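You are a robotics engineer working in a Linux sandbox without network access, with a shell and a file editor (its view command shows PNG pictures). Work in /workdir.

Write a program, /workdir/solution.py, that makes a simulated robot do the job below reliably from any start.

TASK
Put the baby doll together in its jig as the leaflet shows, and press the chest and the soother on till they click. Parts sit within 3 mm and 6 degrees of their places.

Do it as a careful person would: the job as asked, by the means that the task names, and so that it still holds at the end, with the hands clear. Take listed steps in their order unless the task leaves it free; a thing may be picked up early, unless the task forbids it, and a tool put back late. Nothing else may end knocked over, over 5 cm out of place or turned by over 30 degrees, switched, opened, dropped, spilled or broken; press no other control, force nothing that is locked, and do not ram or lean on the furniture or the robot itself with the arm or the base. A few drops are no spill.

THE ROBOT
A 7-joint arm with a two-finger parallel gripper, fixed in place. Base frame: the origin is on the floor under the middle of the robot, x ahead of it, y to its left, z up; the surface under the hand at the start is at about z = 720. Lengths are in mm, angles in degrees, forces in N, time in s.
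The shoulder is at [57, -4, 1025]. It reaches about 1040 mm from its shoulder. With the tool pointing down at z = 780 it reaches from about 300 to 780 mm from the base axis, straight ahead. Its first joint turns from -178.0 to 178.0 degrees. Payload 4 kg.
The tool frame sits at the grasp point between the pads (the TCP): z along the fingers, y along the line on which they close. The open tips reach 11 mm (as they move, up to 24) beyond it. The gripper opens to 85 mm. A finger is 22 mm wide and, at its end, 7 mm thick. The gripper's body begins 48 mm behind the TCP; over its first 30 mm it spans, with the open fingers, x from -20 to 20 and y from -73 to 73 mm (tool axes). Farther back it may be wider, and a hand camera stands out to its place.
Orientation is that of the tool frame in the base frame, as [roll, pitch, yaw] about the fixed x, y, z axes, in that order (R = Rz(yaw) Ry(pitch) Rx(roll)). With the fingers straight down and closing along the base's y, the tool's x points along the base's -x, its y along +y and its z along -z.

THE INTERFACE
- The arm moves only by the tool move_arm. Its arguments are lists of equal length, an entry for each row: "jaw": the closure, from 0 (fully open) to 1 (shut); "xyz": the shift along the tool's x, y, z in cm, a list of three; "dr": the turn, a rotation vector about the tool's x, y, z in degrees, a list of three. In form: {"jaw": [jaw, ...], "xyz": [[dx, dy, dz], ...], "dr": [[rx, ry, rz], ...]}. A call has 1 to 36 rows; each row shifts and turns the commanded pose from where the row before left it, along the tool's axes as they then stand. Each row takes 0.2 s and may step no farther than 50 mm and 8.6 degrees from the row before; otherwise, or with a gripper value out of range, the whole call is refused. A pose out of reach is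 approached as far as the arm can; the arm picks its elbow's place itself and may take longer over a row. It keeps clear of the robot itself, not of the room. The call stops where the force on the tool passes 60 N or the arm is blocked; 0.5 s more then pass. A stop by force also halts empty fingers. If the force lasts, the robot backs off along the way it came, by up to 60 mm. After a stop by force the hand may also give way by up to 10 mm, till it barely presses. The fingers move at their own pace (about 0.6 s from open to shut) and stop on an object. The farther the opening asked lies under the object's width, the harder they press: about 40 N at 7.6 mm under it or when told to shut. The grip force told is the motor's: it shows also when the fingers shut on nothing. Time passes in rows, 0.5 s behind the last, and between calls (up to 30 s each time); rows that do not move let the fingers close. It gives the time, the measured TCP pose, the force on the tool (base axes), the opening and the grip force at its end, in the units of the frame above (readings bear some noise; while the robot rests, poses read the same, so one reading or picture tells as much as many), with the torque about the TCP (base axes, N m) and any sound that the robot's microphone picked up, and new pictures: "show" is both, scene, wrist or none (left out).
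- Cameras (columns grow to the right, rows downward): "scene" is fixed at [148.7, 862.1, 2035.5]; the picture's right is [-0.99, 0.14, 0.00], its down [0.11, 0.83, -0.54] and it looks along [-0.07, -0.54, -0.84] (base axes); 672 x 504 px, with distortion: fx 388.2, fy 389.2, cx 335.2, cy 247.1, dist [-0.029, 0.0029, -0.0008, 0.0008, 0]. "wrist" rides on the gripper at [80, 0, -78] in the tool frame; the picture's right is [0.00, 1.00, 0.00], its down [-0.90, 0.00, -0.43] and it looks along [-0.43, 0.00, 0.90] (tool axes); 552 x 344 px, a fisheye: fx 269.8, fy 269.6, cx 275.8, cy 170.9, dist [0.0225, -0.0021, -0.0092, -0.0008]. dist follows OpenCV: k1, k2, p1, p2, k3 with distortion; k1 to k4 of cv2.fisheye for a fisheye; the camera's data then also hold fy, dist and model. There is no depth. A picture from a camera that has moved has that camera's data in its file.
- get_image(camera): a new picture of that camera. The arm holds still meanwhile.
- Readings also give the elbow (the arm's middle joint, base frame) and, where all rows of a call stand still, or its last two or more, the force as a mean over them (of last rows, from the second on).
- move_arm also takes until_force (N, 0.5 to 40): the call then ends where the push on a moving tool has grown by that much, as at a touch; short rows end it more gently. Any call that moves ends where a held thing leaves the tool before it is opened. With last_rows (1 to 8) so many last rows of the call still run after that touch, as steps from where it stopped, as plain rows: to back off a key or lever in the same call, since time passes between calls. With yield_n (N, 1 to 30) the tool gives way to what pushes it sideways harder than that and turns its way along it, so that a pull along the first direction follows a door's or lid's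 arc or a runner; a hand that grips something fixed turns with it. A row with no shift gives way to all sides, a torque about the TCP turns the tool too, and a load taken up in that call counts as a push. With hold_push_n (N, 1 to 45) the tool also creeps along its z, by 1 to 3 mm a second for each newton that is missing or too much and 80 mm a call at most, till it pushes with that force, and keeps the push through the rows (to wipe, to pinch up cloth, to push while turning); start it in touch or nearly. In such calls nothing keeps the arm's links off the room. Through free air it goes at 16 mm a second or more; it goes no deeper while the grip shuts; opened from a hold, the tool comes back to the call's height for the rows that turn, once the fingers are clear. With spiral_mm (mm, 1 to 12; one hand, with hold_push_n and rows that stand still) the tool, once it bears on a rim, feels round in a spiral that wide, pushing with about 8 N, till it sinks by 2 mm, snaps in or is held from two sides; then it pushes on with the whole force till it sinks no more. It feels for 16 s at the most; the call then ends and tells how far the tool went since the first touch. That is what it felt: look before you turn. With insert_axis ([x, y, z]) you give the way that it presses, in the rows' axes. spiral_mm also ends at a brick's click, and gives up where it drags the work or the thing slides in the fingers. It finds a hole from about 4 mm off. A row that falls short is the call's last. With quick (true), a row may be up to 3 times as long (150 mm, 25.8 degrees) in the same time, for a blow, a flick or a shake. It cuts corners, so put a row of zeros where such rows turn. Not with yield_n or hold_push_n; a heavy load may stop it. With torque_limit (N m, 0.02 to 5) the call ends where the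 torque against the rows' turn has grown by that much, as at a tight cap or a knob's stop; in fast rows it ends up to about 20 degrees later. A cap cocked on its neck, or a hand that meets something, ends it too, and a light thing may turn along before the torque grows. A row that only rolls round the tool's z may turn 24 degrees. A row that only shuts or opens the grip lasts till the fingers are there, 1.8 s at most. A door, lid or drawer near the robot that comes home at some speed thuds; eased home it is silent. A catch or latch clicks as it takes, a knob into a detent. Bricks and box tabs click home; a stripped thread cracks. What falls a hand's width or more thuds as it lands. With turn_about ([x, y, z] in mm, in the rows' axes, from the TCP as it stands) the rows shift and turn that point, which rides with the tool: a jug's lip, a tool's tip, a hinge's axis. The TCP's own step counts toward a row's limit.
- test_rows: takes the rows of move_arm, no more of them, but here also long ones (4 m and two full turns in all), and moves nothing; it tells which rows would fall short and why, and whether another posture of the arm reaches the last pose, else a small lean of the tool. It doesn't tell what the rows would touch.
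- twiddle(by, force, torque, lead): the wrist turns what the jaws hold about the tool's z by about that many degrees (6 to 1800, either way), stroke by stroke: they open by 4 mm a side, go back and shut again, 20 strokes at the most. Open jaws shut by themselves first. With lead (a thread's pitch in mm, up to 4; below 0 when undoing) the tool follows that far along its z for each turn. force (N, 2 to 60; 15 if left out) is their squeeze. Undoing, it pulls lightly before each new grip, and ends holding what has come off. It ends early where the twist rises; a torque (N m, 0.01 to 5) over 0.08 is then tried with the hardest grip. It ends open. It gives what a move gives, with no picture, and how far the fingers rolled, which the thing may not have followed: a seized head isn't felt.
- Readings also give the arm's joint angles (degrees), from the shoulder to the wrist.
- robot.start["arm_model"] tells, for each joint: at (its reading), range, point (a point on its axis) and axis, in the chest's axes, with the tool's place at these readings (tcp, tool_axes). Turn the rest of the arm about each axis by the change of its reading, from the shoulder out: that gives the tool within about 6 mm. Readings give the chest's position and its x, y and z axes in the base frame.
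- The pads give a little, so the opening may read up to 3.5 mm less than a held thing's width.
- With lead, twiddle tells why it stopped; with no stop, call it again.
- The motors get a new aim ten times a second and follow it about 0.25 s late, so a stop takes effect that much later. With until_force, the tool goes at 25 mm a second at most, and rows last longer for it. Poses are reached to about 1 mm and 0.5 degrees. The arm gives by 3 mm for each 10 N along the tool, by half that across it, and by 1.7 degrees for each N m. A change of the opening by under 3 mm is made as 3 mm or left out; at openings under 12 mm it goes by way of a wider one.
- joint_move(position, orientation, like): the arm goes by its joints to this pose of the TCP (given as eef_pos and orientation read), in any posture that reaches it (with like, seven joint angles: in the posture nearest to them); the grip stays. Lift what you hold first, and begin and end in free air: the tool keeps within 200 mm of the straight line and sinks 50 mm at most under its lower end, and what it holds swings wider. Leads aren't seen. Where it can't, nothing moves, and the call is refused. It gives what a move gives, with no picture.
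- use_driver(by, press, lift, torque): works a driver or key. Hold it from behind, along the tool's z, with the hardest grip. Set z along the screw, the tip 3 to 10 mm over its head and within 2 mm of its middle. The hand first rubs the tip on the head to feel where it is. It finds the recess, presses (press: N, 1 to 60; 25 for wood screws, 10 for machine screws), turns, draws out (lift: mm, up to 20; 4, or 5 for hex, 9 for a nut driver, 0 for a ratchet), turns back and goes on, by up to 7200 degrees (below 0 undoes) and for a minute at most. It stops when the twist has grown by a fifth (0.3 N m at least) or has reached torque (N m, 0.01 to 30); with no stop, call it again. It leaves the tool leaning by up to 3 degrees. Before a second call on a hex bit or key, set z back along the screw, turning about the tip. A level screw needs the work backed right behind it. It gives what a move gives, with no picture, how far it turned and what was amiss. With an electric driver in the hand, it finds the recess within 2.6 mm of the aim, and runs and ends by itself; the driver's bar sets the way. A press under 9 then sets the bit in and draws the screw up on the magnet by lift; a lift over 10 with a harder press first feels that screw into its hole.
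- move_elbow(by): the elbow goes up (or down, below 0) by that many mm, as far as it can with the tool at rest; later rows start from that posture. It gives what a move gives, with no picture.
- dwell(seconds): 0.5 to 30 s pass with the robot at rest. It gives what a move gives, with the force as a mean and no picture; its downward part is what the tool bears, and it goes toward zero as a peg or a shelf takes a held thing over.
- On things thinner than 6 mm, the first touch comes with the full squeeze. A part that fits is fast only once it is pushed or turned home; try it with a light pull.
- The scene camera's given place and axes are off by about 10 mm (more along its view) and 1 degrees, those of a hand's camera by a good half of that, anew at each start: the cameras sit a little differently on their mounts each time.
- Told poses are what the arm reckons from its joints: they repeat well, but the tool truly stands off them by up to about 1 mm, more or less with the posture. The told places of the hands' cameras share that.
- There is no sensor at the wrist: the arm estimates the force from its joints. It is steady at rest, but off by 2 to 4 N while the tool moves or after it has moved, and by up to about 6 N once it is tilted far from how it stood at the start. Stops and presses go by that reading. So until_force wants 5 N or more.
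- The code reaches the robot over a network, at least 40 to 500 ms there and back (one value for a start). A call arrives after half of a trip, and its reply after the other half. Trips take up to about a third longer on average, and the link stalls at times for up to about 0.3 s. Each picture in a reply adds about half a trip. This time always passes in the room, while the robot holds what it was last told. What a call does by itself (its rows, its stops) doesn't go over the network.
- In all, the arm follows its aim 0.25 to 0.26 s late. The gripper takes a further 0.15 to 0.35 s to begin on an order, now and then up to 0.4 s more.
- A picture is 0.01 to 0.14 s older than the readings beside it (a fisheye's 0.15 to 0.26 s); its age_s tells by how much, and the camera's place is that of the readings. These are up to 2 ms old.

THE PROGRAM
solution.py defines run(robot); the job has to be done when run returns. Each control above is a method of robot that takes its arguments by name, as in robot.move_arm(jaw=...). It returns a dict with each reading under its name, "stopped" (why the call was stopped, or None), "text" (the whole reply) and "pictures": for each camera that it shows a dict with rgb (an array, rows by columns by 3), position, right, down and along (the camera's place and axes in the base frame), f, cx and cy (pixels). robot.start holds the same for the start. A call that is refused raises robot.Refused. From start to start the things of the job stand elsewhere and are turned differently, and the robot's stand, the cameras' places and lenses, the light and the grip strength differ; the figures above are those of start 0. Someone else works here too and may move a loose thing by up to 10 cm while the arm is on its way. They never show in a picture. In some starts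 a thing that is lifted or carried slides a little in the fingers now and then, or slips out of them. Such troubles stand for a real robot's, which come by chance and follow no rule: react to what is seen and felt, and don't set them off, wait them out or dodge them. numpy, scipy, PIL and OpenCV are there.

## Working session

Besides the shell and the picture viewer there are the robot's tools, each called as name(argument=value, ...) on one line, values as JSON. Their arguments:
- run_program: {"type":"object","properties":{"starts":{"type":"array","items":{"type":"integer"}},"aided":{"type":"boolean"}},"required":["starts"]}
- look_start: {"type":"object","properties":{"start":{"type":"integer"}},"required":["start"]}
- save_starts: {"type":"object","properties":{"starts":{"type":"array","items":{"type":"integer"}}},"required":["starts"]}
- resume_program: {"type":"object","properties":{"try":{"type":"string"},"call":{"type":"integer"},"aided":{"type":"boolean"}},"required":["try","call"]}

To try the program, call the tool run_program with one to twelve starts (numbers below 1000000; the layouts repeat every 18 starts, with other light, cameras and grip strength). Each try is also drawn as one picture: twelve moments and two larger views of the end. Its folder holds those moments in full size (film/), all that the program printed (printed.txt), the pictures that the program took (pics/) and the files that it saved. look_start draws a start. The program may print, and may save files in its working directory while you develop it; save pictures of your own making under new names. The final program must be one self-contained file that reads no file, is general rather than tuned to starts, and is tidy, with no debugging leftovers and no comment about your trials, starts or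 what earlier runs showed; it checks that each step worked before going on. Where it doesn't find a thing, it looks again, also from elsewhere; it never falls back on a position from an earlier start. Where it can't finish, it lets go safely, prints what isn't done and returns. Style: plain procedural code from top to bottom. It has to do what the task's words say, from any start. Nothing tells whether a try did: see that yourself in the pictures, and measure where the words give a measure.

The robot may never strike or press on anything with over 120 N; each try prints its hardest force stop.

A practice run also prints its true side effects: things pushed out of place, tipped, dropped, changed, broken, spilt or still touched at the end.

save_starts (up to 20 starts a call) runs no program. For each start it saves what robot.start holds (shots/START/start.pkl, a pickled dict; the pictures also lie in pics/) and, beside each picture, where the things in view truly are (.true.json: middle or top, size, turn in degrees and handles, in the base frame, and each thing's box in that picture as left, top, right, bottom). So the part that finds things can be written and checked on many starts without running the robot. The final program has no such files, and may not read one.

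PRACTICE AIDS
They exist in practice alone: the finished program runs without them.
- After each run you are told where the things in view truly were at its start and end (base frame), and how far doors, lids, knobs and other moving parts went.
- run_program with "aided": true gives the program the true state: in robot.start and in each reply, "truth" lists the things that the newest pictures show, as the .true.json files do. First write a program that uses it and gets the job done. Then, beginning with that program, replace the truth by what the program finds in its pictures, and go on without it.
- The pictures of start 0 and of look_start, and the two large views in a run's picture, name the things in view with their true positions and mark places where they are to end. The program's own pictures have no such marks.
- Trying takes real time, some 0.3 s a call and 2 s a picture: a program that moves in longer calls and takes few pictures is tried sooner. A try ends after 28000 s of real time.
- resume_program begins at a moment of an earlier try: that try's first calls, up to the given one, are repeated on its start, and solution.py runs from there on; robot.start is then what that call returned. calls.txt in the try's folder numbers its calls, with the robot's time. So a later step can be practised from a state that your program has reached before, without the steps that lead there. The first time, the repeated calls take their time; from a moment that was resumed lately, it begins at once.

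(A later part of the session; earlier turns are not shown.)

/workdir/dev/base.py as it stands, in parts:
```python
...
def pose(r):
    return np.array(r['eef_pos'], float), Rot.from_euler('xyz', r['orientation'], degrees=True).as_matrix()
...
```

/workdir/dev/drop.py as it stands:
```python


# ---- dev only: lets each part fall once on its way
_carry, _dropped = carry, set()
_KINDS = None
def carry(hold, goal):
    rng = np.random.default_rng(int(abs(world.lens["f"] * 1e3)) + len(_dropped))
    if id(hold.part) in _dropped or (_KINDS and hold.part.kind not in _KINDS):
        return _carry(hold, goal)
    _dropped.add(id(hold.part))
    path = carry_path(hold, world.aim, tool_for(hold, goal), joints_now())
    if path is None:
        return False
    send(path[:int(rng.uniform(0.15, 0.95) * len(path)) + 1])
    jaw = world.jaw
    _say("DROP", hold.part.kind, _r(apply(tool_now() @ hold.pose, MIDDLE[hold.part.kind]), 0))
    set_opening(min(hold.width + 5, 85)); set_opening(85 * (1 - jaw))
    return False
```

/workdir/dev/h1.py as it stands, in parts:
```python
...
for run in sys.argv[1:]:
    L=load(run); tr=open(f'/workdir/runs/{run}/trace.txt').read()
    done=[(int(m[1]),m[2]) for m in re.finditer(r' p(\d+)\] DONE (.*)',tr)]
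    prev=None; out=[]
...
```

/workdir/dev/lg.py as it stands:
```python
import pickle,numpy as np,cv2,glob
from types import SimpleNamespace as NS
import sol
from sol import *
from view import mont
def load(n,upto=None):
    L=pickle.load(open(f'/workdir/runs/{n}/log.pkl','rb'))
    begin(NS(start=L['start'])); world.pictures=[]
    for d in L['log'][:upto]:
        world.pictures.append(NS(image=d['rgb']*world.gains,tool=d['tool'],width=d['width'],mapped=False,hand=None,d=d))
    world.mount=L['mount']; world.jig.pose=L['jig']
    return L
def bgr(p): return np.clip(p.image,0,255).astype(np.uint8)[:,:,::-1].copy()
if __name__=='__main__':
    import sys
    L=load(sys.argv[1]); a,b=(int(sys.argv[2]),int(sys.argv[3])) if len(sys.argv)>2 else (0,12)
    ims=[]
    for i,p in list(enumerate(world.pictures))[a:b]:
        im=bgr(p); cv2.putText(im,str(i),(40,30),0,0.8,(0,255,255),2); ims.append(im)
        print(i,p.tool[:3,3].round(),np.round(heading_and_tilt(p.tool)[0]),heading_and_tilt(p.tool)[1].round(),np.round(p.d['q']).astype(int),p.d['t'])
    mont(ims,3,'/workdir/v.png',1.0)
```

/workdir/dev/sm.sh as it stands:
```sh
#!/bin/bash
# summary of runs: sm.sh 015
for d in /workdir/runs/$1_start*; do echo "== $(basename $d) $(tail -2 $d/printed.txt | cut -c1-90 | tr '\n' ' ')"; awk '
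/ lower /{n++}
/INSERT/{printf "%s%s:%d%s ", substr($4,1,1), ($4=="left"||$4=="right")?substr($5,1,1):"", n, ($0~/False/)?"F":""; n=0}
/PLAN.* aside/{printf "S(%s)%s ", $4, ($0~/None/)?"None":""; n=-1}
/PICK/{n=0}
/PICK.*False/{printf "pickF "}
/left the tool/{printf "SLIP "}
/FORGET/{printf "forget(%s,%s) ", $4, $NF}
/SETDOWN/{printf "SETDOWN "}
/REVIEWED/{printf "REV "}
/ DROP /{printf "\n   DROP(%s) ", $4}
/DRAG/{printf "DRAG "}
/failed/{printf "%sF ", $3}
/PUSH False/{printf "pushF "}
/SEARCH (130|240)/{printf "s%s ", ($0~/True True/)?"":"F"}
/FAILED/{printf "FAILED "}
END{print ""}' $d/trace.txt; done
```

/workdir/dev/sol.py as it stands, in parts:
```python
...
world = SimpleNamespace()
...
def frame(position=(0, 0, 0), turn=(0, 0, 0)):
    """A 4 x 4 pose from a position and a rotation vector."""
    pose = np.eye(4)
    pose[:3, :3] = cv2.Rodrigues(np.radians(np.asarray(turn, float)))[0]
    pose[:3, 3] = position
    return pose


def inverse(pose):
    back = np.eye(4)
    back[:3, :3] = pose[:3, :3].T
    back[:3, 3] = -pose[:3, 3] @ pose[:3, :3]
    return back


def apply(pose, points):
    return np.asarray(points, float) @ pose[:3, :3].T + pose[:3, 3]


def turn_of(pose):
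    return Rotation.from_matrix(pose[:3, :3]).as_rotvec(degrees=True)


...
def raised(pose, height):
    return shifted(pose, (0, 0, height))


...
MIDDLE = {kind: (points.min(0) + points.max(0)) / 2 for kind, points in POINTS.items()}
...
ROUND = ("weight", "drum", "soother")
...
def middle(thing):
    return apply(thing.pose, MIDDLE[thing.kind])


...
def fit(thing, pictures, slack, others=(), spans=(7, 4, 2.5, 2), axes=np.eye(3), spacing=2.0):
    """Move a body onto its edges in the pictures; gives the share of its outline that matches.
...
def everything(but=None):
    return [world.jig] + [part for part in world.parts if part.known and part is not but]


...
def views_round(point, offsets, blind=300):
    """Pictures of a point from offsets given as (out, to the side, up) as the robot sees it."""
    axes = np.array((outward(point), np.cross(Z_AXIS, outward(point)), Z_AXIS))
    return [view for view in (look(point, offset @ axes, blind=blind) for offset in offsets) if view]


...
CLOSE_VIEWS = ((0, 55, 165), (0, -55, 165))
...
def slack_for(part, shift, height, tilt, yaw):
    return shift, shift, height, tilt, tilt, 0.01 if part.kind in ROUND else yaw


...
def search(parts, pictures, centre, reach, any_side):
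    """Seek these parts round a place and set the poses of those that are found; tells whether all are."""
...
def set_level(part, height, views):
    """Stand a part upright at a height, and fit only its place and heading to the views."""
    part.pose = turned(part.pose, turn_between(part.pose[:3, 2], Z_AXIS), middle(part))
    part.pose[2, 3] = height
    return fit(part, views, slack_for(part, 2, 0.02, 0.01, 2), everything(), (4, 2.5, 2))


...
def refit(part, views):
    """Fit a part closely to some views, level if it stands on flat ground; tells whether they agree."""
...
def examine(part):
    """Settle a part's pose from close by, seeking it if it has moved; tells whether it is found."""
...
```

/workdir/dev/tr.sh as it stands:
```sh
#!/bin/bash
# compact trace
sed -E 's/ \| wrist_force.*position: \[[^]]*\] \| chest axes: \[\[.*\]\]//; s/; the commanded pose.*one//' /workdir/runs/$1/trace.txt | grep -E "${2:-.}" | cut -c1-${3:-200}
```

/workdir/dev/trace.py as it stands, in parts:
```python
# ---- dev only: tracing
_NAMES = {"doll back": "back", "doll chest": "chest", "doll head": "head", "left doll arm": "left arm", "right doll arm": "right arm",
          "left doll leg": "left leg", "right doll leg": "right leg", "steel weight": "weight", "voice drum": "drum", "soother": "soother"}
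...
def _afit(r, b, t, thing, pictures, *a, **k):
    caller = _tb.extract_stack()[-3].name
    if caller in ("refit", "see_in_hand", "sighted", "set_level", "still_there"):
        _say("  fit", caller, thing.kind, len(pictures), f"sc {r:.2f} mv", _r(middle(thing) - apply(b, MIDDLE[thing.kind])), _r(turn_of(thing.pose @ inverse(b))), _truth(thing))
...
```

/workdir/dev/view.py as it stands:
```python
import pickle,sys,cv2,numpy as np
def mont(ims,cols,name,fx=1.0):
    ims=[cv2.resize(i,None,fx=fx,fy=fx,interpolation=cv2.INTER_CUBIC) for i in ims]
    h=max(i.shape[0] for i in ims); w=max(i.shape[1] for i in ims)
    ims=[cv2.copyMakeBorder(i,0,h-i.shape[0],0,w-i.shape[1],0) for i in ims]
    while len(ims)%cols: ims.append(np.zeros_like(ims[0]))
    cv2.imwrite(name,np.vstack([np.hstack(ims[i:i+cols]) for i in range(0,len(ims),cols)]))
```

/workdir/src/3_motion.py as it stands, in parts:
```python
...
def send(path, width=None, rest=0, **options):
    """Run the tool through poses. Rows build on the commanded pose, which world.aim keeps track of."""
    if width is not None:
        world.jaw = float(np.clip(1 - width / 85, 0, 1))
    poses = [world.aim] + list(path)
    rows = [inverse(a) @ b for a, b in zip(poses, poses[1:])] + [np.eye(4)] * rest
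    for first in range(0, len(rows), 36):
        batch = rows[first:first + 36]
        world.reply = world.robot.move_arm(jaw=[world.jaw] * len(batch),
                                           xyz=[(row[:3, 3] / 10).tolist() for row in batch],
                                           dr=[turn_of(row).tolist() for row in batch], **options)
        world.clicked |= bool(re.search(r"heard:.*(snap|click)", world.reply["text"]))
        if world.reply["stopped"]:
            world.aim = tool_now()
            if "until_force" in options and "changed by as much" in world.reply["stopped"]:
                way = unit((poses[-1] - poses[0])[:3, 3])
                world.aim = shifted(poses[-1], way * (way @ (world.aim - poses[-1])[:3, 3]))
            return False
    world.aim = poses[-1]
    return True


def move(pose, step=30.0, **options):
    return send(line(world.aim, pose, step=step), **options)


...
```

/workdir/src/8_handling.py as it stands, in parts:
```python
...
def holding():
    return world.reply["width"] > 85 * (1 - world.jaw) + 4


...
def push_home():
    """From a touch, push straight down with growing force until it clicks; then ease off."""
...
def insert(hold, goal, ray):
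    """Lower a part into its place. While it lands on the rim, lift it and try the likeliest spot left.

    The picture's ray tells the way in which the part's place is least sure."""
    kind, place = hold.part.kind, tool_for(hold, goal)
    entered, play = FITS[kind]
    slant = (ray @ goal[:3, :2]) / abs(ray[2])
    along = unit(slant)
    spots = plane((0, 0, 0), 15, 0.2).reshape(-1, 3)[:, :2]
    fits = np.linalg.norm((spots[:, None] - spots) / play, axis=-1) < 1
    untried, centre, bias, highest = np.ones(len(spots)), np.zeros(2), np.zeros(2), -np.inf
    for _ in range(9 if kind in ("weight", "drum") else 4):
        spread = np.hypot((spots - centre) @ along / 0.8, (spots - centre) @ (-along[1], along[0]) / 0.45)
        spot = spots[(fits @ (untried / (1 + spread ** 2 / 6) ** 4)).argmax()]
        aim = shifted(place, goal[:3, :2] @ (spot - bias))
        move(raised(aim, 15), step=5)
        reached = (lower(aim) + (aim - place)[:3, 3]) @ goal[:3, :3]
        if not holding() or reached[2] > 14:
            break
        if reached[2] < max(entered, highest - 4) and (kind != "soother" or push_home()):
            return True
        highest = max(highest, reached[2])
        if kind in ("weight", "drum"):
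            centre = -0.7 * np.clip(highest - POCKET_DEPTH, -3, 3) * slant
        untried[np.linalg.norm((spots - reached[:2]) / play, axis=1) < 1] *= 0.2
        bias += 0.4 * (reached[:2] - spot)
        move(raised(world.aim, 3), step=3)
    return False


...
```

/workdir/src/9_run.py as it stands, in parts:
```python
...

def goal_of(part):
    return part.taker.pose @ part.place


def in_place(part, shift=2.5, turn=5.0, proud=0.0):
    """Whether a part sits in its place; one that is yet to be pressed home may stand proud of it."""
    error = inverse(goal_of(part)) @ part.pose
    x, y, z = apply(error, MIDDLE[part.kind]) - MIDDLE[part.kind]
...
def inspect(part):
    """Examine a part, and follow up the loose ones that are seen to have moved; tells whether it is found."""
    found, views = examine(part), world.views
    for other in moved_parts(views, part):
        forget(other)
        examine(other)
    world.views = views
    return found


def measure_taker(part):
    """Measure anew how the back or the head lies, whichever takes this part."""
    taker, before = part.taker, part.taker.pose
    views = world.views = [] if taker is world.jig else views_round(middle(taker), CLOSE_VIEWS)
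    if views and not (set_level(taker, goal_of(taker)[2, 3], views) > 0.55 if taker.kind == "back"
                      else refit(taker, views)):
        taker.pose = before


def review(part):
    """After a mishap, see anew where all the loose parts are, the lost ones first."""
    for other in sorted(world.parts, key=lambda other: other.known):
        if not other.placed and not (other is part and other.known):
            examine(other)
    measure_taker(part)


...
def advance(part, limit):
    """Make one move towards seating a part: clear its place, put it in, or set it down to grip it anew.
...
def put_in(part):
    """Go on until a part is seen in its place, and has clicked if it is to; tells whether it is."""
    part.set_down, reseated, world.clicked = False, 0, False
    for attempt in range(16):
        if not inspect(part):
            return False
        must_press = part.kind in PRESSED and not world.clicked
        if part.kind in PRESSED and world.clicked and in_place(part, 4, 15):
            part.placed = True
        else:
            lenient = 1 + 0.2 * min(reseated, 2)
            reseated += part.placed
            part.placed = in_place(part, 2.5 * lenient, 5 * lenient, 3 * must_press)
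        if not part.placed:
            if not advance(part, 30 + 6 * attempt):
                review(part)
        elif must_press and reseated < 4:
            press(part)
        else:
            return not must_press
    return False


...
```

View /workdir/runs/017_start15/film.png

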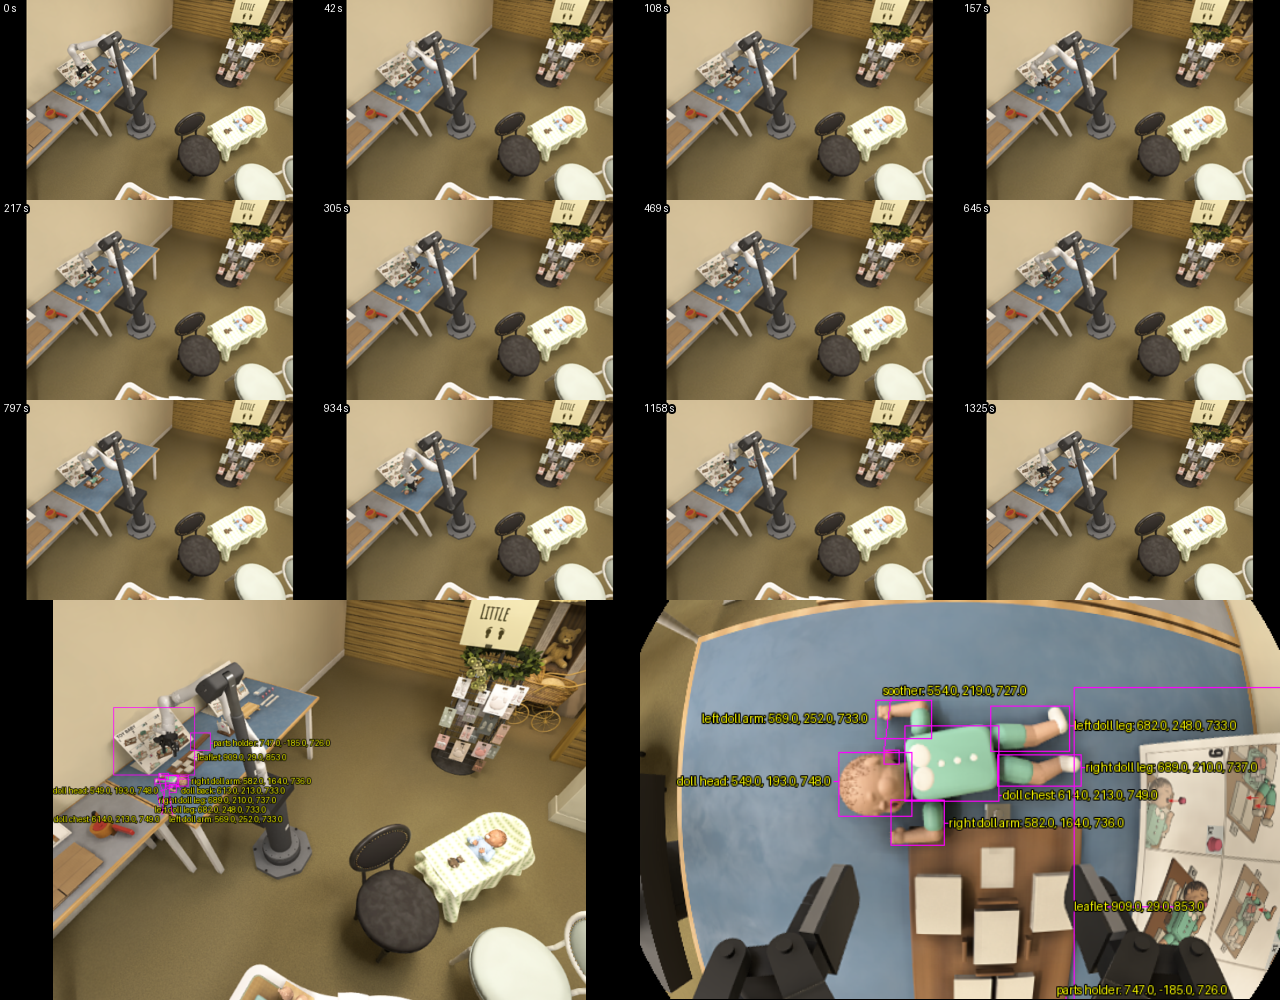

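```bash
cd /workdir && dev/tr.sh 017_start19 "." 200 | awk '/DONE left arm/,/DONE chest/' | head -75; grep -h -o "heard: [a-z, ]*" runs/01[5-7]*/trace.txt | sort | uniq -c
```

```text
[670 p100] DONE left arm
[677 p102]   fit set_level back 2 sc 0.81 mv [-0.4, 0.1, -0.0] [-0.0, -0.0, -0.3] ERR [-0.1, 0.9, -0.4] yaw 0.4 truetilt 0
[685 p104]   fit refit head 2 sc 0.89 mv [-0.1, 0.6, 0.6] [0.1, -0.4, -0.1] ERR [0.0, 0.2, -0.4] yaw 0.2 truetilt 0
[685 p104]   fit set_level head 2 sc 0.88 mv [-0.0, 0.0, 0.0] [-0.0, -0.0, 0.1] ERR [0.0, 0.2, -1.0] yaw 0.2 truetilt 0
[685 p104] EXAM head True level at [559.0, 40.0, 749.0] tilt 0
[685 p104] PLAN head doll 0.5s cost 5 pick [551.0, 39.0, 756.0] h11 t0 grip [-45.0, 0.0, 36.2] place [659.0, 19.0, 762.0] h-91 t0 parttilt 0
[693 p105]   fit still_there head 1 sc 0.93 mv [-0.0, -0.1, -0.0] [0.0, 0.0, 0.1] ERR [0.0, 0.1, -1.0] yaw 0.3 truetilt 0
[699 p105] PICK head True w 58.3 f 40.7
[706 p106]   fit see_in_hand head 1 sc 0.78 mv [-0.2, -0.3, -0.0] [-0.0, -0.0, 0.1] ERR [-0.4, -0.1, -0.2] yaw 0.5 truetilt 0
[706 p106]   fit see_in_hand head 1 sc 0.77 mv [-0.2, -0.0, -0.3] [-0.0, -0.1, -0.0] ERR [-0.3, 0.2, -0.5] yaw 0.4 truetilt 0
[706 p106]   fit sighted back 1 sc 0.80 mv [-0.1, -0.0, -0.0] [-0.0, -0.0, 0.0] ERR [-0.1, 0.9, -0.4] yaw 0.4 truetilt 0
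[711 p106]   lower [0.09, -0.66, 0.31] F [-0.5, 1.2, 1.8] w 58.3
[711 p106] INSERT head True [0.11, -0.79, 0.47] ray [-0.02, 0.62, -0.78]
[722 p108]   fit refit head 2 sc 0.85 mv [-0.1, 0.1, 0.5] [-0.2, -0.0, -0.4] ERR [-0.5, -0.8, 0.1] yaw 0.1 truetilt 0
[722 p108] EXAM head True  OFF [0.6, -0.1, 0.8] [0.0, -0.4, -0.3]
[722 p108] DONE head
[729 p110]   fit set_level back 2 sc 0.73 mv [-0.0, -0.4, -0.0] [-0.0, -0.0, -0.1] ERR [-0.1, -0.5, -0.4] yaw -0.7 truetilt 0
[729 p110]   fit refit weight 2 sc 0.97 mv [-0.4, 0.4, 0.4] [0.0, -0.0, 0.0] ERR [0.0, 0.4, 0.4] yaw  truetilt 0
[729 p110]   fit refit weight 2 sc 0.99 mv [0.0, -0.1, 0.0] [0.0, 0.0, 0.0] ERR [-0.1, -0.3, 0.8] yaw  truetilt 0
[729 p110]   fit refit drum 2 sc 0.96 mv [-0.2, -0.5, -0.3] [-1.6, 0.2, -0.1] ERR [0.2, -0.2, 0.6] yaw  truetilt 0
[729 p110]   fit refit right leg 2 sc 0.88 mv [0.7, 1.3, -0.3] [0.6, 1.0, 1.2] ERR [-0.2, 0.1, -1.4] yaw -0.7 truetilt 0
[729 p110]   fit refit left leg 2 sc 0.89 mv [-0.3, 0.6, -0.4] [0.3, -1.2, 0.0] ERR [-0.1, 0.9, -1.3] yaw -0.0 truetilt 0
[729 p110]   fit refit right arm 2 sc 0.72 mv [0.5, -0.6, 0.2] [-0.2, -0.1, 0.6] ERR [0.1, -1.2, 0.5] yaw 0.1 truetilt 0
[729 p110]   fit refit left arm 2 sc 0.80 mv [-0.5, -0.6, 0.6] [-0.1, 0.7, 0.4] ERR [-0.8, -0.3, 0.1] yaw 0.1 truetilt 0
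[729 p110]   fit refit head 2 sc 0.79 mv [-0.1, -0.3, -0.1] [0.2, -0.2, -0.1] ERR [-0.5, -1.1, -0.0] yaw 0.0 truetilt 0
[737 p112]   fit refit right leg 2 sc 0.81 mv [0.0, -0.3, 0.7] [-0.8, -1.0, 0.1] ERR [-0.2, -0.2, -0.7] yaw -0.6 truetilt 0
[737 p112] EXAM right leg True  OFF [-1.0, 2.3, 0.9] [-0.8, 1.0, 2.1]
[737 p112] PLAN right leg doll 0.9s cost 10 pick [636.0, -130.0, 766.0] h-114 t1 grip [42.0, -9.8, 29.3] place [633.0, -130.0, 765.0] h-116 t0 parttilt 0
[741 p113]   fit still_there right leg 1 sc 0.76 mv [-0.0, -0.4, -0.0] [-0.0, -0.0, 0.0] ERR [-0.2, -0.6, -0.7] yaw -0.6 truetilt 0
[747 p113] PICK right leg True w 22.7 f 40.5
[751 p114]   fit see_in_hand right leg 1 sc 0.36 mv [-1.3, -2.1, 0.0] [-0.0, -0.0, -0.2] ERR [-0.2, -1.4, -0.4] yaw 3.2 truetilt 6
[751 p114]   fit see_in_hand right leg 1 sc 0.57 mv [0.1, 1.4, -4.8] [0.2, -0.5, -3.7] ERR [1.3, 2.1, -5.2] yaw -0.4 truetilt 6
[751 p114]   fit sighted back 1 sc 0.58 mv [-0.6, 0.0, -0.0] [-0.0, 0.0, 0.0] ERR [-0.7, 0.5, -0.4] yaw -1.7 truetilt 0
[756 p114]   lower [0.6, 0.08, 4.56] F [0.1, 0.7, 2.5] w 22.7
[762 p114]   lower [0.95, 0.11, 4.26] F [0.2, 0.1, 0.1] w 22.7
[767 p114]   lower [0.83, -0.27, 4.96] F [-0.9, 1.3, 1.4] w 22.7
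[773 p114]   lower [1.25, 0.3, 4.86] F [0.9, 0.5, 1.7] w 22.7
[774 p114] INSERT right leg False [-1.78, -0.37, 7.27] ray [0.28, 0.56, -0.78]
[776 p115]   fit see_in_hand right leg 1 sc 0.42 mv [-1.1, -2.3, 0.0] [-0.0, -0.0, -1.1] ERR [-0.3, -1.2, -1.2] yaw 2.7 truetilt 6
[776 p115]   fit see_in_hand right leg 1 sc 0.56 mv [-0.0, 0.8, -4.2] [-0.2, -0.4, -3.8] ERR [0.7, 1.9, -5.4] yaw 0.0 truetilt 6
[776 p115]   fit sighted back 1 sc 0.67 mv [-0.9, -0.8, -0.0] [-0.0, 0.0, 0.0] ERR [-1.0, -0.3, -0.4] yaw -0.7 truetilt 0
[780 p115]   lower [0.49, -0.54, 4.98] F [0.0, 0.5, 1.6] w 22.7
[786 p115]   lower [0.89, -0.36, 4.68] F [-1.2, 0.5, 2.0] w 22.7
[791 p115]   lower [1.07, -0.42, 4.58] F [-2.0, 0.9, 1.8] w 22.7
[796 p115]   lower [1.41, -0.08, 5.08] F [0.5, 1.3, 2.7] w 22.7
[798 p115] INSERT right leg False [-1.19, -0.27, 7.69] ray [0.24, 0.57, -0.79]
[801 p115]   lower [0.29, -0.14, 4.98] F [-0.2, 0.8, 0.5] w 22.7
[812 p117]   fit refit right leg 2 sc 0.71 mv [-2.3, -1.9, -0.8] [8.3, -1.5, -1.1] ERR [2.6, -0.3, -0.4] yaw 2.4 truetilt 25
[812 p117] EXAM right leg True  OFF [2.2, -1.9, 4.2] [1.5, 8.0, -0.9]
[812 p117] PLAN right leg doll 0.8s cost 7 pick [633.0, -129.0, 767.0] h-117 t8 grip [37.0, -7.7, 26.6] place [635.0, -125.0, 762.0] h-116 t0 parttilt 0
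[817 p118]   fit still_there right leg 1 sc 0.62 mv [-0.5, -1.4, -0.0] [0.0, -0.0, 0.8] ERR [2.1, -1.7, -0.4] yaw 3.2 truetilt 25
[823 p118] PICK right leg True w 23.0 f 41.0
[827 p119]   fit see_in_hand right leg 1 sc 0.35 mv [0.1, -1.9, 0.0] [0.0, -0.0, 0.2] ERR [2.2, -3.4, -0.4] yaw 3.6 truetilt 24
[827 p119]   fit see_in_hand right leg 1 sc 0.41 mv [1.6, 3.5, -6.2] [6.4, -3.2, -2.1] ERR [3.7, 2.1, -6.6] yaw 1.5 truetilt 24
[838 p119]   lower [0.9, -0.34, 2.3] F [-1.1, 1.5, 0.7] w 23.0
[838 p119] SETDOWN right leg
[854 p121]   fit refit chest 2 sc 0.84 mv [0.0, -0.0, -0.3] [-0.4, -0.5, -0.0] ERR [-0.7, 0.1, -0.3] yaw 0.2 truetilt 0
[854 p121]   fit set_level chest 2 sc 0.84 mv [0.0, -0.0, -0.0] [-0.0, -0.0, -0.0] ERR [-0.6, 0.0, 0.0] yaw 0.2 truetilt 0
[854 p121] EXAM chest True level at [620.0, 305.0, 728.0] tilt 0
[864 p123]   fit refit soother 2 sc 0.95 mv [-0.3, 0.1, 0.8] [-0.1, -0.0, -0.0] ERR [-0.0, 0.2, 0.6] yaw  truetilt 0
[864 p123]   fit set_level soother 2 sc 0.93 mv [-0.0, 0.0, 0.0] [-0.0, -0.0, 0.0] ERR [-0.0, 0.2, -0.1] yaw  truetilt 0
[864 p123] EXAM soother True level at [510.0, -301.0, 728.0] tilt 0
[872 p125]   fit set_level back 2 sc 0.81 mv [-0.2, 0.2, -0.0] [-0.0, 0.0, 0.4] ERR [-0.3, 0.7, -0.4] yaw -0.3 truetilt 0
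[872 p125] REVIEWED right leg
[879 p127]   fit refit right leg 2 sc 0.91 mv [3.4, 0.1, -1.9] [-0.7, -0.4, 1.2] ERR [0.4, 0.7, -0.2] yaw 0.2 truetilt 0
[879 p127]   fit set_level right leg 2 sc 0.92 mv [0.0, 0.0, 0.0] [-0.0, 0.0, 0.0] ERR [0.4, 0.7, -1.2] yaw 0.3 truetilt 0
[879 p127] EXAM right leg True level at [624.0, -300.0, 735.0] tilt 0
[879 p127] PLAN right leg doll 0.6s cost 7 pick [623.0, -293.0, 749.0] h61 t0 grip [37.0, -7.7, 29.1] place [636.0, -125.0, 764.0] h65 t0 parttilt 0
[885 p128]   fit still_there right leg 1 sc 0.88 mv [-0.3, 0.2, -0.0] [0.0, -0.0, -0.3] ERR [0.1, 0.9, -1.2] yaw -0.0 truetilt 0
[891 p128] PICK right leg True w 23.0 f 41.3
[896 p129]   fit see_in_hand right leg 1 sc 0.91 mv [0.0, 0.1, -0.0] [0.0, 0.0, 0.5] ERR [0.4, 0.8, -0.7] yaw 0.4 truetilt 0
[896 p129]   fit see_in_hand right leg 1 sc 0.93 mv [-0.2, -0.4, -0.7] [-0.4, 0.2, 0.5] ERR [0.2, 0.3, -1.4] yaw 0.4 truetilt 0
[896 p129]   fit sighted back 1 sc 0.76 mv [0.2, -0.2, -0.0] [0.0, -0.0, -0.0] ERR [-0.2, 0.5, -0.4] yaw -0.3 truetilt 0
[902 p129]   lower [-0.6, 0.4, 0.4] F [-0.8, 1.3, 1.7] w 23.0
[902 p129] INSERT right leg True [-0.67, 0.36, 0.32] ray [-0.23, -0.62, -0.75]
      1 heard: pop
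     37 heard: snap
```

```bash
cd /workdir/dev && cat > h6.py <<'E'
from lg import *
import re,sys,pickle
def rel(J,pose,kind,nom):
    e=inverse(J@nom)@pose; return (apply(e,MIDDLE[kind])-MIDDLE[kind])[:2].round(1).tolist()+[round(turn_of(e)[2],1)]
for run in sys.argv[1:]:
    L=pickle.load(open(f'/workdir/runs/{run}/log.pkl','rb')); tr=open(f'/workdir/runs/{run}/trace.txt').read()
    done=[(int(m[1]),m[2]) for m in re.finditer(r' p(\d+)\] DONE (.*)',tr)]
    J=L['jig']; out=[]
    for i,kind in done[:-2]:
        d=L['log'][min(i+3,len(L['log'])-1)]; t=[t for t in L['log'][i]['truth'] if t['name']=='doll back'][0]
        out.append(f"{kind[0]}{rel(J,d['parts'][0][1],'back',frame((0,0,12.6)))}".replace(' ',''))
    print(run[4:],J[:2,3].round(1),round(turn_of(J)[2],1),*out)
    print('   head',[([t for t in L['log'][i]['truth'] if t['name']=='doll head'] or [dict(centre=[0,0],yaw=0)])[0][k][:2] if k=='centre' else '' for i,_ in done[-3:] for k in('centre',)], rel(J,L['parts'][8][1],'head',frame((-31.1,0,6.3))))
E
python3 h6.py 016_start7 016_start10 016_start9 016_start12 016_start2 017_start19; python3 - <<'E'
import pickle
L=pickle.load(open('/workdir/runs/016_start7/log.pkl','rb')); print(L['log'][-1]['truth'][0]); print([t['name'] for t in L['log'][3]['truth']])
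E
```

```text
start7 [658.2  42.7] -90.0 b[0.1,-0.1,np.float64(-0.2)] w[0.0,-0.3,np.float64(-0.2)] w[0.2,-0.4,np.float64(-0.4)] d[0.3,-0.5,np.float64(-0.1)] r[0.4,-0.4,np.float64(0.1)] l[0.4,-0.4,np.float64(0.0)] r[0.4,-0.4,np.float64(-0.1)] l[0.3,-0.1,np.float64(-0.5)] h[0.2,0.0,np.float64(-0.6)]
   head [[659.0, 111.0], [659.0, 110.0], [661.0, 110.0]] [0.5, 1.3, np.float64(-1.0)]
start10 [658.2  43.3] -90.0 b[0.1,0.4,np.float64(0.2)] w[-0.1,0.4,np.float64(0.1)] w[0.0,0.4,np.float64(0.1)] d[0.0,0.5,np.float64(0.2)] r[0.2,0.4,np.float64(0.2)] l[0.2,0.2,np.float64(-0.7)] r[0.2,-0.0,np.float64(-0.2)] l[0.0,0.3,np.float64(-0.9)] h[-0.3,0.6,np.float64(-0.4)]
   head [[660.0, 111.0], [660.0, 111.0], [660.0, 110.0]] [0.0, 1.8, np.float64(-2.0)]
start9 [657.8  94. ] -89.9 b[0.1,0.5,np.float64(0.0)] w[-0.2,0.0,np.float64(-0.3)] w[-0.1,0.2,np.float64(-0.2)] d[-0.3,0.2,np.float64(-0.3)] r[0.2,0.3,np.float64(-0.1)] l[0.3,0.1,np.float64(-0.5)] r[0.2,0.2,np.float64(-0.0)] l[-0.1,0.5,np.float64(-1.0)] h[-0.7,0.4,np.float64(-0.1)]
   head [[660.0, 161.0], [660.0, 161.0], [660.0, 161.0]] [-0.0, 2.0, np.float64(-1.1)]
start12 [657.8 143. ] -90.0 b[-0.1,-0.0,np.float64(-0.2)] w[0.0,-0.0,np.float64(-0.0)] w[-0.4,0.0,np.float64(-0.2)] d[-0.2,-0.1,np.float64(-0.1)] r[0.1,-0.1,np.float64(0.4)] l[0.6,-0.2,np.float64(0.4)] r[-0.1,-0.4,np.float64(1.3)] l[-0.1,-0.0,np.float64(1.0)] h[-0.1,0.1,np.float64(0.8)]
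   head [[656.0, 211.0], [656.0, 211.0], [656.0, 211.0]] [-0.1, -1.8, np.float64(1.5)]
start2 [658.1 192.9] -90.0 b[0.0,0.2,np.float64(-0.1)] w[0.0,0.3,np.float64(-0.1)] w[-0.0,-0.5,np.float64(0.9)] d[-0.0,-0.2,np.float64(0.9)] r[0.1,-0.2,np.float64(1.1)] l[0.1,-0.0,np.float64(0.8)] r[-0.3,-0.4,np.float64(1.4)] l[-0.2,-0.3,np.float64(1.2)] h[-0.7,-0.3,np.float64(0.1)]
   head [[658.0, 261.0], [658.0, 261.0], [658.0, 261.0]] [-0.3, -0.6, np.float64(1.5)]
start19 [657.7 -57.3] -90.1 b[-0.4,0.6,np.float64(-0.2)] w[0.3,0.4,np.float64(-0.4)] w[-0.2,0.5,np.float64(0.1)] d[0.0,0.5,np.float64(0.0)] r[0.8,0.5,np.float64(-0.1)] l[0.6,0.5,np.float64(-0.1)] r[-0.1,0.6,np.float64(-0.2)] l[-0.2,0.2,np.float64(-0.5)] h[0.2,0.2,np.float64(-0.6)] r[-0.0,-0.0,np.float64(-0.2)] l[-0.0,-0.0,np.float64(-0.2)]
   head [[659.0, 10.0], [659.0, 10.0], [659.0, 11.0]] [0.6, 0.9, np.float64(0.2)]
{'name': 'doll back', 'centre': [658.0, 43.0, 745.0], 'size': [76.0, 58.0, 24.0], 'yaw': -91.0, 'tilt': 0, 'foot_top_z': [732.0, 757.0]}
['doll back', 'right doll leg', 'right doll arm', 'left doll leg', 'left doll arm', 'doll head', 'steel weight', 'steel weight', 'voice drum', 'doll chest', 'soother', 'leaflet', 'parts holder', 'headboard']
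```

```bash
cd /workdir && for d in runs/016_start{17,2,3,5,6,7,8,9,10,12,13} runs/017_start{1,19,15}; do echo "== $d"; awk '/PLAN soother doll/,/INSERT soother/' $d/trace.txt | grep -E "PLAN|lower \[|PUSH|snap|see_in|sighted|INSERT" | sed -E 's/^\[[^]]*\] +//; s/ F \[.*//; s/ truetilt/ tt/; s/PLAN.*(grip.*) parttilt.*/\1/; s/send.*heard/heard/; s/fit see_in_hand soother 1 //; s/\] \[[-0-9., ]*\] ERR/] ERR/; s/PUSH (\w+).*/\1/; s/INSERT.*ray/ray/' | head -11 | tr '\n' '|' | cut -c1-520; echo; done
```

```text
== runs/016_start17
grip [0.0, 0.0, 32.7] place [643.0, -290.0, 811.0] h-136 t0|sc 0.87 mv [-0.1, -0.3, 0.0] ERR [-0.4, -0.3, -0.1] yaw  tt 1|sc 0.87 mv [0.5, 0.4, -1.2] ERR [0.3, 0.4, -1.3] yaw  tt 1|fit sighted head 1 sc 0.67 mv [-0.2, -0.1, -0.0] ERR [-0.1, -0.6, 0.1] yaw 0.3 tt 0|heard: snap'] at [642.0, -290.0, 810.0]|lower [-0.82, -0.32, -0.92]|True|ray [0.43, 0.39, -0.81]|

== runs/016_start2
grip [0.0, 0.0, 32.7] place [658.0, 250.0, 811.0] h91 t0|sc 0.85 mv [0.1, -0.2, 0.0] ERR [0.1, 0.8, 0.0] yaw  tt 0|sc 0.84 mv [0.1, -0.1, 0.1] ERR [0.2, 0.8, 0.1] yaw  tt 0|fit sighted head 1 sc 0.83 mv [0.2, 0.3, -0.0] ERR [-0.3, 0.5, -0.0] yaw 0.5 tt 0|heard: snap'] at [659.0, 250.0, 810.0]|lower [0.88, -0.46, -1.06]|True|ray [0.02, -0.57, -0.82]|

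== runs/016_start3
grip [0.0, 0.0, 32.7] place [658.0, 99.0, 811.0] h105 t0|sc 0.92 mv [-0.2, 0.3, -0.0] ERR [0.1, 0.3, 0.1] yaw  tt 1|sc 0.96 mv [-0.2, 0.2, -0.1] ERR [0.2, 0.2, -0.0] yaw  tt 1|fit sighted head 1 sc 0.89 mv [0.1, 0.2, -0.0] ERR [0.1, 0.4, -0.1] yaw 0.3 tt 0|lower [0.38, 0.11, -0.16]|heard: snap'] at [658.0, 98.0, 810.0]|True|ray [0.2, -0.59, -0.78]|

== runs/016_start5
grip [0.0, 0.0, 32.7] place [659.0, 149.0, 811.0] h90 t1|sc 0.69 mv [-0.3, 0.1, 0.0] ERR [0.2, 0.1, -0.3] yaw  tt 0|sc 0.72 mv [-0.1, -0.9, -1.3] ERR [0.3, -0.9, -1.6] yaw  tt 0|fit sighted head 1 sc 0.91 mv [0.2, 0.3, -0.0] ERR [0.7, -0.7, 0.3] yaw 0.1 tt 0|lower [-0.16, -0.69, -0.36]|heard: snap'] at [658.0, 148.0, 810.0]|True|ray [0.03, -0.63, -0.77]|

== runs/016_start6
grip [0.0, 0.0, 32.7] place [658.0, 249.0, 811.0] h-75 t0|sc 0.92 mv [-0.1, -0.0, -0.0] ERR [-0.5, -0.6, -0.5] yaw  tt 0|sc 0.88 mv [-0.3, 1.2, -1.4] ERR [-0.6, 0.6, -2.0] yaw  tt 0|fit sighted head 1 sc 0.59 mv [-0.1, -0.2, -0.0] ERR [0.4, -1.5, 0.0] yaw -0.0 tt 0|heard: snap'] at [659.0, 248.0, 810.0]|lower [0.93, -0.76, -1.12]|True|ray [-0.16, 0.6, -0.78]|

== runs/016_start7
grip [0.0, 0.0, 32.7] place [659.0, 99.0, 811.0] h-91 t0|sc 0.92 mv [0.0, -0.2, -0.0] ERR [0.6, -0.6, 0.2] yaw  tt 1|sc 0.83 mv [0.1, 0.7, -1.2] ERR [0.7, 0.4, -1.0] yaw  tt 1|fit sighted head 1 sc 0.60 mv [-0.0, -0.3, -0.0] ERR [0.5, -0.1, 0.0] yaw -0.1 tt 0|heard: snap'] at [660.0, 98.0, 810.0]|lower [0.9, -0.7, -0.78]|True|ray [0.01, 0.58, -0.82]|

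== runs/016_start8
grip [0.0, 0.0, 32.7] place [658.0, 0.0, 811.0] h-105 t1|sc 0.92 mv [0.0, -0.1, 0.0] ERR [-0.9, 0.7, -0.3] yaw  tt 1|sc 0.86 mv [0.1, 0.5, -0.7] ERR [-0.9, 1.3, -0.9] yaw  tt 1|fit sighted head 1 sc 0.81 mv [-0.0, -0.8, -0.0] ERR [-0.1, -0.6, 0.3] yaw -0.2 tt 0|heard: snap'] at [658.0, -1.0, 809.0]|lower [0.95, -0.64, -1.73]|True|ray [0.12, 0.6, -0.79]|

== runs/016_start9
grip [0.0, 0.0, 32.7] place [659.0, 151.0, 811.0] h-76 t0|sc 0.74 mv [0.1, -0.3, 0.0] ERR [-0.5, 1.0, -0.7] yaw  tt 1|sc 0.74 mv [0.0, 0.3, -0.6] ERR [-0.5, 1.6, -1.3] yaw  tt 1|fit sighted head 1 sc 0.60 mv [-0.2, 0.2, 0.0] ERR [-0.6, 1.2, -0.2] yaw 0.0 tt 0|lower [0.96, -0.35, -0.14]|heard: snap'] at [659.0, 150.0, 809.0]|True|ray [-0.13, 0.61, -0.78]|

== runs/016_start10
grip [0.0, 0.0, 32.7] place [660.0, 100.0, 811.0] h-77 t0|sc 0.96 mv [0.2, -0.3, -0.0] ERR [0.2, 0.5, 0.4] yaw  tt 0|sc 1.00 mv [0.0, 0.3, -0.8] ERR [0.0, 1.1, -0.4] yaw  tt 0|fit sighted head 1 sc 0.74 mv [0.1, -0.1, 0.0] ERR [0.1, 0.1, 0.3] yaw 0.1 tt 0|heard: snap'] at [660.0, 100.0, 810.0]|lower [0.1, -0.97, -1.16]|True|ray [-0.13, 0.62, -0.77]|

== runs/016_start12
grip [3.7, 0.0, 31.3] place [655.0, 197.0, 810.0] h-103 t11|sc 1.00 mv [-0.0, -0.4, -0.1] ERR [-0.4, 0.2, -0.4] yaw  tt 1|sc 0.97 mv [0.3, 0.7, -1.0] ERR [-0.1, 1.3, -1.3] yaw  tt 1|fit sighted head 1 sc 0.81 mv [0.1, -0.6, -0.0] ERR [0.1, -0.5, -0.0] yaw -0.4 tt 0|lower [1.26, -0.5, -0.42]|heard: snap'] at [656.0, 196.0, 809.0]|True|ray [0.21, 0.73, -0.66]|

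== runs/016_start13
grip [-5.9, 0.0, 34.6] place [653.0, -3.0, 813.0] h30 t24|sc 0.67 mv [-0.1, -0.0, -0.1] ERR [0.6, 0.1, -0.2] yaw  tt 1|sc 0.68 mv [-0.2, -0.0, 0.1] ERR [0.6, 0.1, -0.1] yaw  tt 1|fit sighted head 1 sc 0.68 mv [0.3, 0.3, 0.0] ERR [0.1, 0.1, -0.0] yaw 0.1 tt 0|heard: snap'] at [654.0, -3.0, 813.0]|lower [0.72, -0.01, -0.96]|True|ray [-0.21, -0.13, -0.97]|

== runs/017_start1
grip [0.0, 0.0, 32.7] place [656.0, -0.0, 812.0] h90 t1|sc 0.56 mv [-0.3, 0.3, -0.0] ERR [-0.7, 0.5, 0.5] yaw  tt 1|sc 0.62 mv [-0.2, -0.7, -1.3] ERR [-0.6, -0.5, -0.8] yaw  tt 1|fit sighted head 1 sc 0.91 mv [0.1, -0.1, -0.0] ERR [0.2, -0.6, 0.6] yaw -0.1 tt 0|heard: snap'] at [657.0, -2.0, 811.0]|lower [0.41, -0.92, -0.32]|True|ray [0.01, -0.63, -0.78]|

== runs/017_start19
grip [0.0, 0.0, 32.7] place [659.0, -1.0, 811.0] h-90 t1|sc 0.96 mv [0.1, -0.5, 0.0] ERR [-0.6, -0.8, 0.1] yaw  tt 1|sc 0.96 mv [0.1, 0.5, -1.4] ERR [-0.7, 0.2, -1.3] yaw  tt 1|fit sighted head 1 sc 0.73 mv [-0.1, -0.8, -0.0] ERR [-0.5, -0.8, 0.1] yaw 0.2 tt 0|heard: snap'] at [659.0, -1.0, 810.0]|lower [0.84, -0.39, -1.3]|True|ray [-0.02, 0.59, -0.81]|

== runs/017_start15
grip [0.0, 0.0, 32.7] place [658.0, 99.0, 811.0] h-91 t0|sc 1.00 mv [0.1, -0.4, 0.0] ERR [-0.4, -0.8, -0.4] yaw  tt 1|sc 1.00 mv [0.1, 0.3, -0.9] ERR [-0.4, -0.1, -1.3] yaw  tt 1|fit sighted head 1 sc 0.75 mv [-0.4, -0.1, -0.0] ERR [0.0, -0.2, -0.1] yaw -0.1 tt 0|heard: snap'] at [659.0, 99.0, 814.0]|lower [0.4, -0.3, 2.91]|lower [0.45, 0.77, 3.82]|lower [0.07, 0.11, 4.11]|lower [-0.32, 0.87, 4.02]|ray [-0.01, 0.6, -0.8]|grip [21.5, 0.0, 21.6] place [658.0, 77.0, 800.0] h-91 t48|
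```

```bash
cd /workdir && python3 - <<'E'
def sub(f,a,b):
    s=open(f).read(); assert s.count(a)==1,(f,a,s.count(a)); open(f,'w').write(s.replace(a,b))
sub('src/3_motion.py','''        world.clicked |= bool(re.search(r"heard:.*(snap|click)", world.reply["text"]))
''','''        for sound in re.findall(r"snap|click|pop", "".join(re.findall(r"heard:.*", world.reply["text"]))):
            world.clicked = sound != "pop"
''')
f='src/8_handling.py'
sub(f,'''        if not holding() or reached[2] > 14:
            break
        if reached[2] < max(entered, highest - 4) and (kind != "soother" or push_home()):
            return True
''','''        if not holding() or reached[2] > 14:
            break
        inside = world.clicked or reached[2] < max(entered, highest - 4)
        if inside and kind != "soother":
            return True
        if inside and push_home():
            move(raised(aim, -0.5), step=1.5)
            return True
''')
f='src/9_run.py'
sub(f,'''def goal_of(part):
    return part.taker.pose @ part.place
''','''def goal_of(part):
    """Where a part belongs. The limbs and the head, which can swivel on their pegs, go in line with the jig."""
    goal = part.taker.pose @ part.place
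    if part.kind != "chest" and part.kind not in ROUND:
        goal[:3, :3] = world.jig.pose[:3, :3]
    return goal
''')
sub(f,'''    """Measure anew how the back or the head lies, whichever takes this part."""
    taker, before = part.taker, part.taker.pose
    views = world.views = [] if taker is world.jig else views_round(middle(taker), CLOSE_VIEWS)
    if views and not (set_level(taker, goal_of(taker)[2, 3], views) > 0.55 if taker.kind == "back"
                      else refit(taker, views)):
        taker.pose = before
''','''    """Measure anew how the back or the head lies, whichever takes this part; tells whether it is there."""
    taker, before = part.taker, part.taker.pose
    views = world.views = [] if taker is world.jig else views_round(middle(taker), CLOSE_VIEWS)
    if not views:
        return True
    if taker.kind == "back":
        share = set_level(taker, goal_of(taker)[2, 3], views)
    else:
        share = fit(taker, views, slack_for(taker, 3, 1, 3, 3), everything())
    if share < 0.55:
        taker.pose = before
    return share > 0.3
''')
sub(f,'''    """After a mishap, see anew where all the loose parts are, the lost ones first."""''','''    """After a mishap, see anew where the loose parts are, the lost ones first; tells whether the doll is there."""''')
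sub(f,'''            examine(other)
    measure_taker(part)
''','''            examine(other)
    return measure_taker(part)
''')
sub(f,'''            if not advance(part, 30 + 6 * attempt):
                review(part)
''','''            if not (advance(part, 30 + 6 * attempt) or review(part)):
                return False
''')
sub(f,'''        measure_taker(part)
        if part.kind == "chest"''','''        if not measure_taker(part):
            return f"the {part.taker.kind} has left its place in the jig"
        if part.kind == "chest"''')
sub('dev/trace.py','"sighted",','"sighted", "measure_taker",')
sub('dev/sm.sh','/ lower /{n++}','/ lower \\[/{n++}')
E
grep -h "heard" runs/017_start15/calls.txt | head -3; dev/build.sh dev/rec.py dev/trace.py dev/drop.py
```

```text
2015 solution.py
```

run_program(starts=[15,21,23,25], aided=true)

```text
start 15: the program ran to its end; ended at 2583 s after 1076 calls; force stops 0; side effects: none; picture: runs/018_start15/film.png
truly, at the start (base frame, mm): doll back middle [743.0, 327.0, 732.0], turned -134.0 degrees; right doll leg middle [759.0, 12.0, 736.0], turned -78.0 degrees; right doll arm middle [492.0, 319.0, 729.0], turned 114.0 degrees; left doll leg middle [610.0, -196.0, 736.0], turned -60.0 degrees; left doll arm middle [445.0, -11.0, 729.0], turned 165.0 degrees; doll head middle [583.0, 353.0, 750.0], turned 77.0 degrees; steel weight middle [640.0, 23.0, 745.0], turned 26.0 degrees; steel weight middle [705.0, -109.0, 733.0], turned 103.0 degrees; voice drum middle [521.0, -243.0, 733.0], turned 91.0 degrees; doll chest middle [483.0, 162.0, 728.0], turned 58.0 degrees; soother middle [516.0, -69.0, 728.0], turned -91.0 degrees
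truly, at the end (base frame, mm): doll back middle [658.0, 43.0, 745.0], turned -89.0 degrees; right doll leg middle [639.0, -32.0, 752.0], turned -90.0 degrees; right doll arm middle [610.0, 80.0, 748.0], turned -89.0 degrees; left doll leg middle [678.0, -32.0, 752.0], turned -90.0 degrees; left doll arm middle [705.0, 80.0, 748.0], turned -90.0 degrees; doll head middle [657.0, 111.0, 756.0], turned -90.0 degrees; doll chest middle [658.0, 43.0, 760.0], turned -90.0 degrees; soother middle [658.0, 99.0, 786.0], turned -94.0 degrees; leaflet middle [909.0, 29.0, 853.0], turned -90.0 degrees; parts holder middle [747.0, -185.0, 726.0], turned -84.0 degrees; headboard middle [648.0, -345.0, 773.0], turned -90.0 degrees; footboard middle [648.0, -395.0, 773.0], turned -90.0 degrees
The doll is together; the chest and the soother have clicked.
cpu 181 sim 2582.4 pics 363

start 21: the program ran to its end; ended at 3059 s after 1235 calls; force stops 0; side effects: none; picture: runs/018_start21/film.png
truly, at the start (base frame, mm): doll back middle [599.0, 335.0, 732.0], turned 69.0 degrees; right doll leg middle [498.0, -146.0, 736.0], turned -70.0 degrees; right doll arm middle [636.0, 233.0, 729.0], turned 100.0 degrees; left doll leg middle [638.0, -221.0, 736.0], turned -86.0 degrees; left doll arm middle [732.0, 285.0, 729.0], turned 106.0 degrees; doll head middle [465.0, 146.0, 750.0], turned -159.0 degrees; steel weight middle [823.0, -225.0, 733.0], turned -76.0 degrees; steel weight middle [692.0, -111.0, 733.0], turned 174.0 degrees; voice drum middle [765.0, -38.0, 733.0], turned 78.0 degrees; doll chest middle [523.0, 20.0, 728.0], turned 1.0 degrees; soother middle [731.0, -88.0, 728.0], turned -172.0 degrees; leaflet middle [910.0, 67.0,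 853.0], turned -90.0 degrees; parts holder middle [738.0, -195.0, 726.0], turned -90.0 degrees
truly, at the end (base frame, mm): doll back middle [658.0, 43.0, 745.0], turned -89.0 degrees; right doll leg middle [638.0, -32.0, 752.0], turned -90.0 degrees; right doll arm middle [610.0, 79.0, 748.0], turned -89.0 degrees; left doll leg middle [677.0, -32.0, 751.0], turned -90.0 degrees; left doll arm middle [705.0, 79.0, 748.0], turned -91.0 degrees; doll head middle [657.0, 111.0, 756.0], turned -89.0 degrees; doll chest middle [658.0, 43.0, 760.0], turned -89.0 degrees; leaflet middle [910.0, 67.0, 853.0], turned -90.0 degrees; parts holder middle [741.0, -195.0, 726.0], turned -91.0 degrees; headboard middle [648.0, -345.0, 773.0], turned -90.0 degrees; footboard middle [648.0, -395.0, 773.0], turned -90.0 degrees
Not done: not in place: soother.
cpu 306 sim 3059.2 pics 444

start 23: the program ran to its end; ended at 2342 s after 1060 calls; force stops 0; side effects: none; picture: runs/018_start23/film.png
truly, at the start (base frame, mm): doll back middle [390.0, 287.0, 732.0], turned 47.0 degrees; right doll leg middle [393.0, 24.0, 736.0], turned 53.0 degrees; right doll arm middle [455.0, 174.0, 729.0], turned 10.0 degrees; left doll leg middle [616.0, -144.0, 736.0], turned -109.0 degrees; left doll arm middle [787.0, 383.0, 729.0], turned 10.0 degrees; doll head middle [544.0, 51.0, 750.0], turned -62.0 degrees; steel weight middle [773.0, -45.0, 733.0], turned 137.0 degrees; steel weight middle [729.0, -44.0, 733.0], turned -30.0 degrees; voice drum middle [582.0, -65.0, 733.0], turned 107.0 degrees; doll chest middle [635.0, 322.0, 728.0], turned -54.0 degrees; soother middle [458.0, -256.0, 728.0], turned 83.0 degrees; headboard middle [648.0, -295.0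, 773.0], turned -90.0 degrees; footboard middle [648.0, -345.0, 773.0], turned -90.0 degrees; parts holder middle [738.0, -145.0, 726.0], turned -90.0 degrees; spindle middle [618.0, -395.0, 767.0], turned -90.0 degrees
truly, at the end (base frame, mm): doll back middle [658.0, 93.0, 745.0], turned -90.0 degrees; right doll leg middle [639.0, 18.0, 752.0], turned -89.0 degrees; right doll arm middle [611.0, 129.0, 748.0], turned -90.0 degrees; left doll leg middle [678.0, 18.0, 752.0], turned -89.0 degrees; left doll arm middle [705.0, 129.0, 748.0], turned -90.0 degrees; doll head middle [658.0, 160.0, 756.0], turned -89.0 degrees; doll chest middle [658.0, 93.0, 760.0], turned -90.0 degrees; soother middle [658.0, 149.0, 786.0], turned -118.0 degrees; leaflet middle [927.0, 85.0, 853.0], turned -90.0 degrees; parts holder middle [738.0, -145.0, 726.0], turned -90.0 degrees
The doll is together; the chest and the soother have clicked.
cpu 197 sim 2342.0 pics 363

start 25: the program ran to its end; ended at 2856 s after 1504 calls; force stops 0; side effects: none; picture: runs/018_start25/film.png
truly, at the start (base frame, mm): doll back middle [388.0, 96.0, 732.0], turned -72.0 degrees; right doll leg middle [472.0, -137.0, 736.0], turned -130.0 degrees; right doll arm middle [496.0, 109.0, 729.0], turned -71.0 degrees; left doll leg middle [651.0, -182.0, 736.0], turned -117.0 degrees; left doll arm middle [677.0, 247.0, 729.0], turned -69.0 degrees; doll head middle [577.0, 262.0, 750.0], turned 6.0 degrees; steel weight middle [606.0, -22.0, 738.0], turned -94.0 degrees; steel weight middle [697.0, -293.0, 733.0], turned 135.0 degrees; voice drum middle [794.0, -332.0, 733.0], turned 59.0 degrees; doll chest middle [742.0, 399.0, 728.0], turned 64.0 degrees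; soother middle [582.0, -161.0, 728.0], turned -54.0 degrees; headboard middle [648.0, -345.0, 773.0], turned -90.0 degrees; footboard middle [648.0, -395.0, 773.0], turned -90.0 degrees; spindle middle [618.0, -445.0, 767.0], turned -90.0 degrees; spindle middle [618.0, -491.0, 767.0], turned -90.0 degrees; spindle middle [678.0, -445.0, 767.0], turned -90.0 degrees
truly, at the end (base frame, mm): doll back middle [658.0, 43.0, 745.0], turned -91.0 degrees; right doll leg middle [637.0, -30.0, 752.0], turned -90.0 degrees; right doll arm middle [611.0, 79.0, 748.0], turned -88.0 degrees; left doll leg middle [677.0, -31.0, 752.0], turned -91.0 degrees; left doll arm middle [706.0, 79.0, 748.0], turned -92.0 degrees; doll head middle [660.0, 110.0, 756.0], turned -91.0 degrees; doll chest middle [658.0, 43.0, 760.0], turned -91.0 degrees; soother middle [660.0, 98.0, 786.0], turned 134.0 degrees; leaflet middle [882.0, 87.0, 853.0], turned -91.0 degrees; parts holder middle [738.0, -195.0, 726.0], turned -90.0 degrees; headboard middle [653.0, -344.0, 773.0], turned -91.0 degrees; footboard middle [651.0, -394.0, 773.0], turned -91.0 degrees
The doll is together; the chest and the soother have clicked.
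cpu 196 sim 2855.8 pics 397
```

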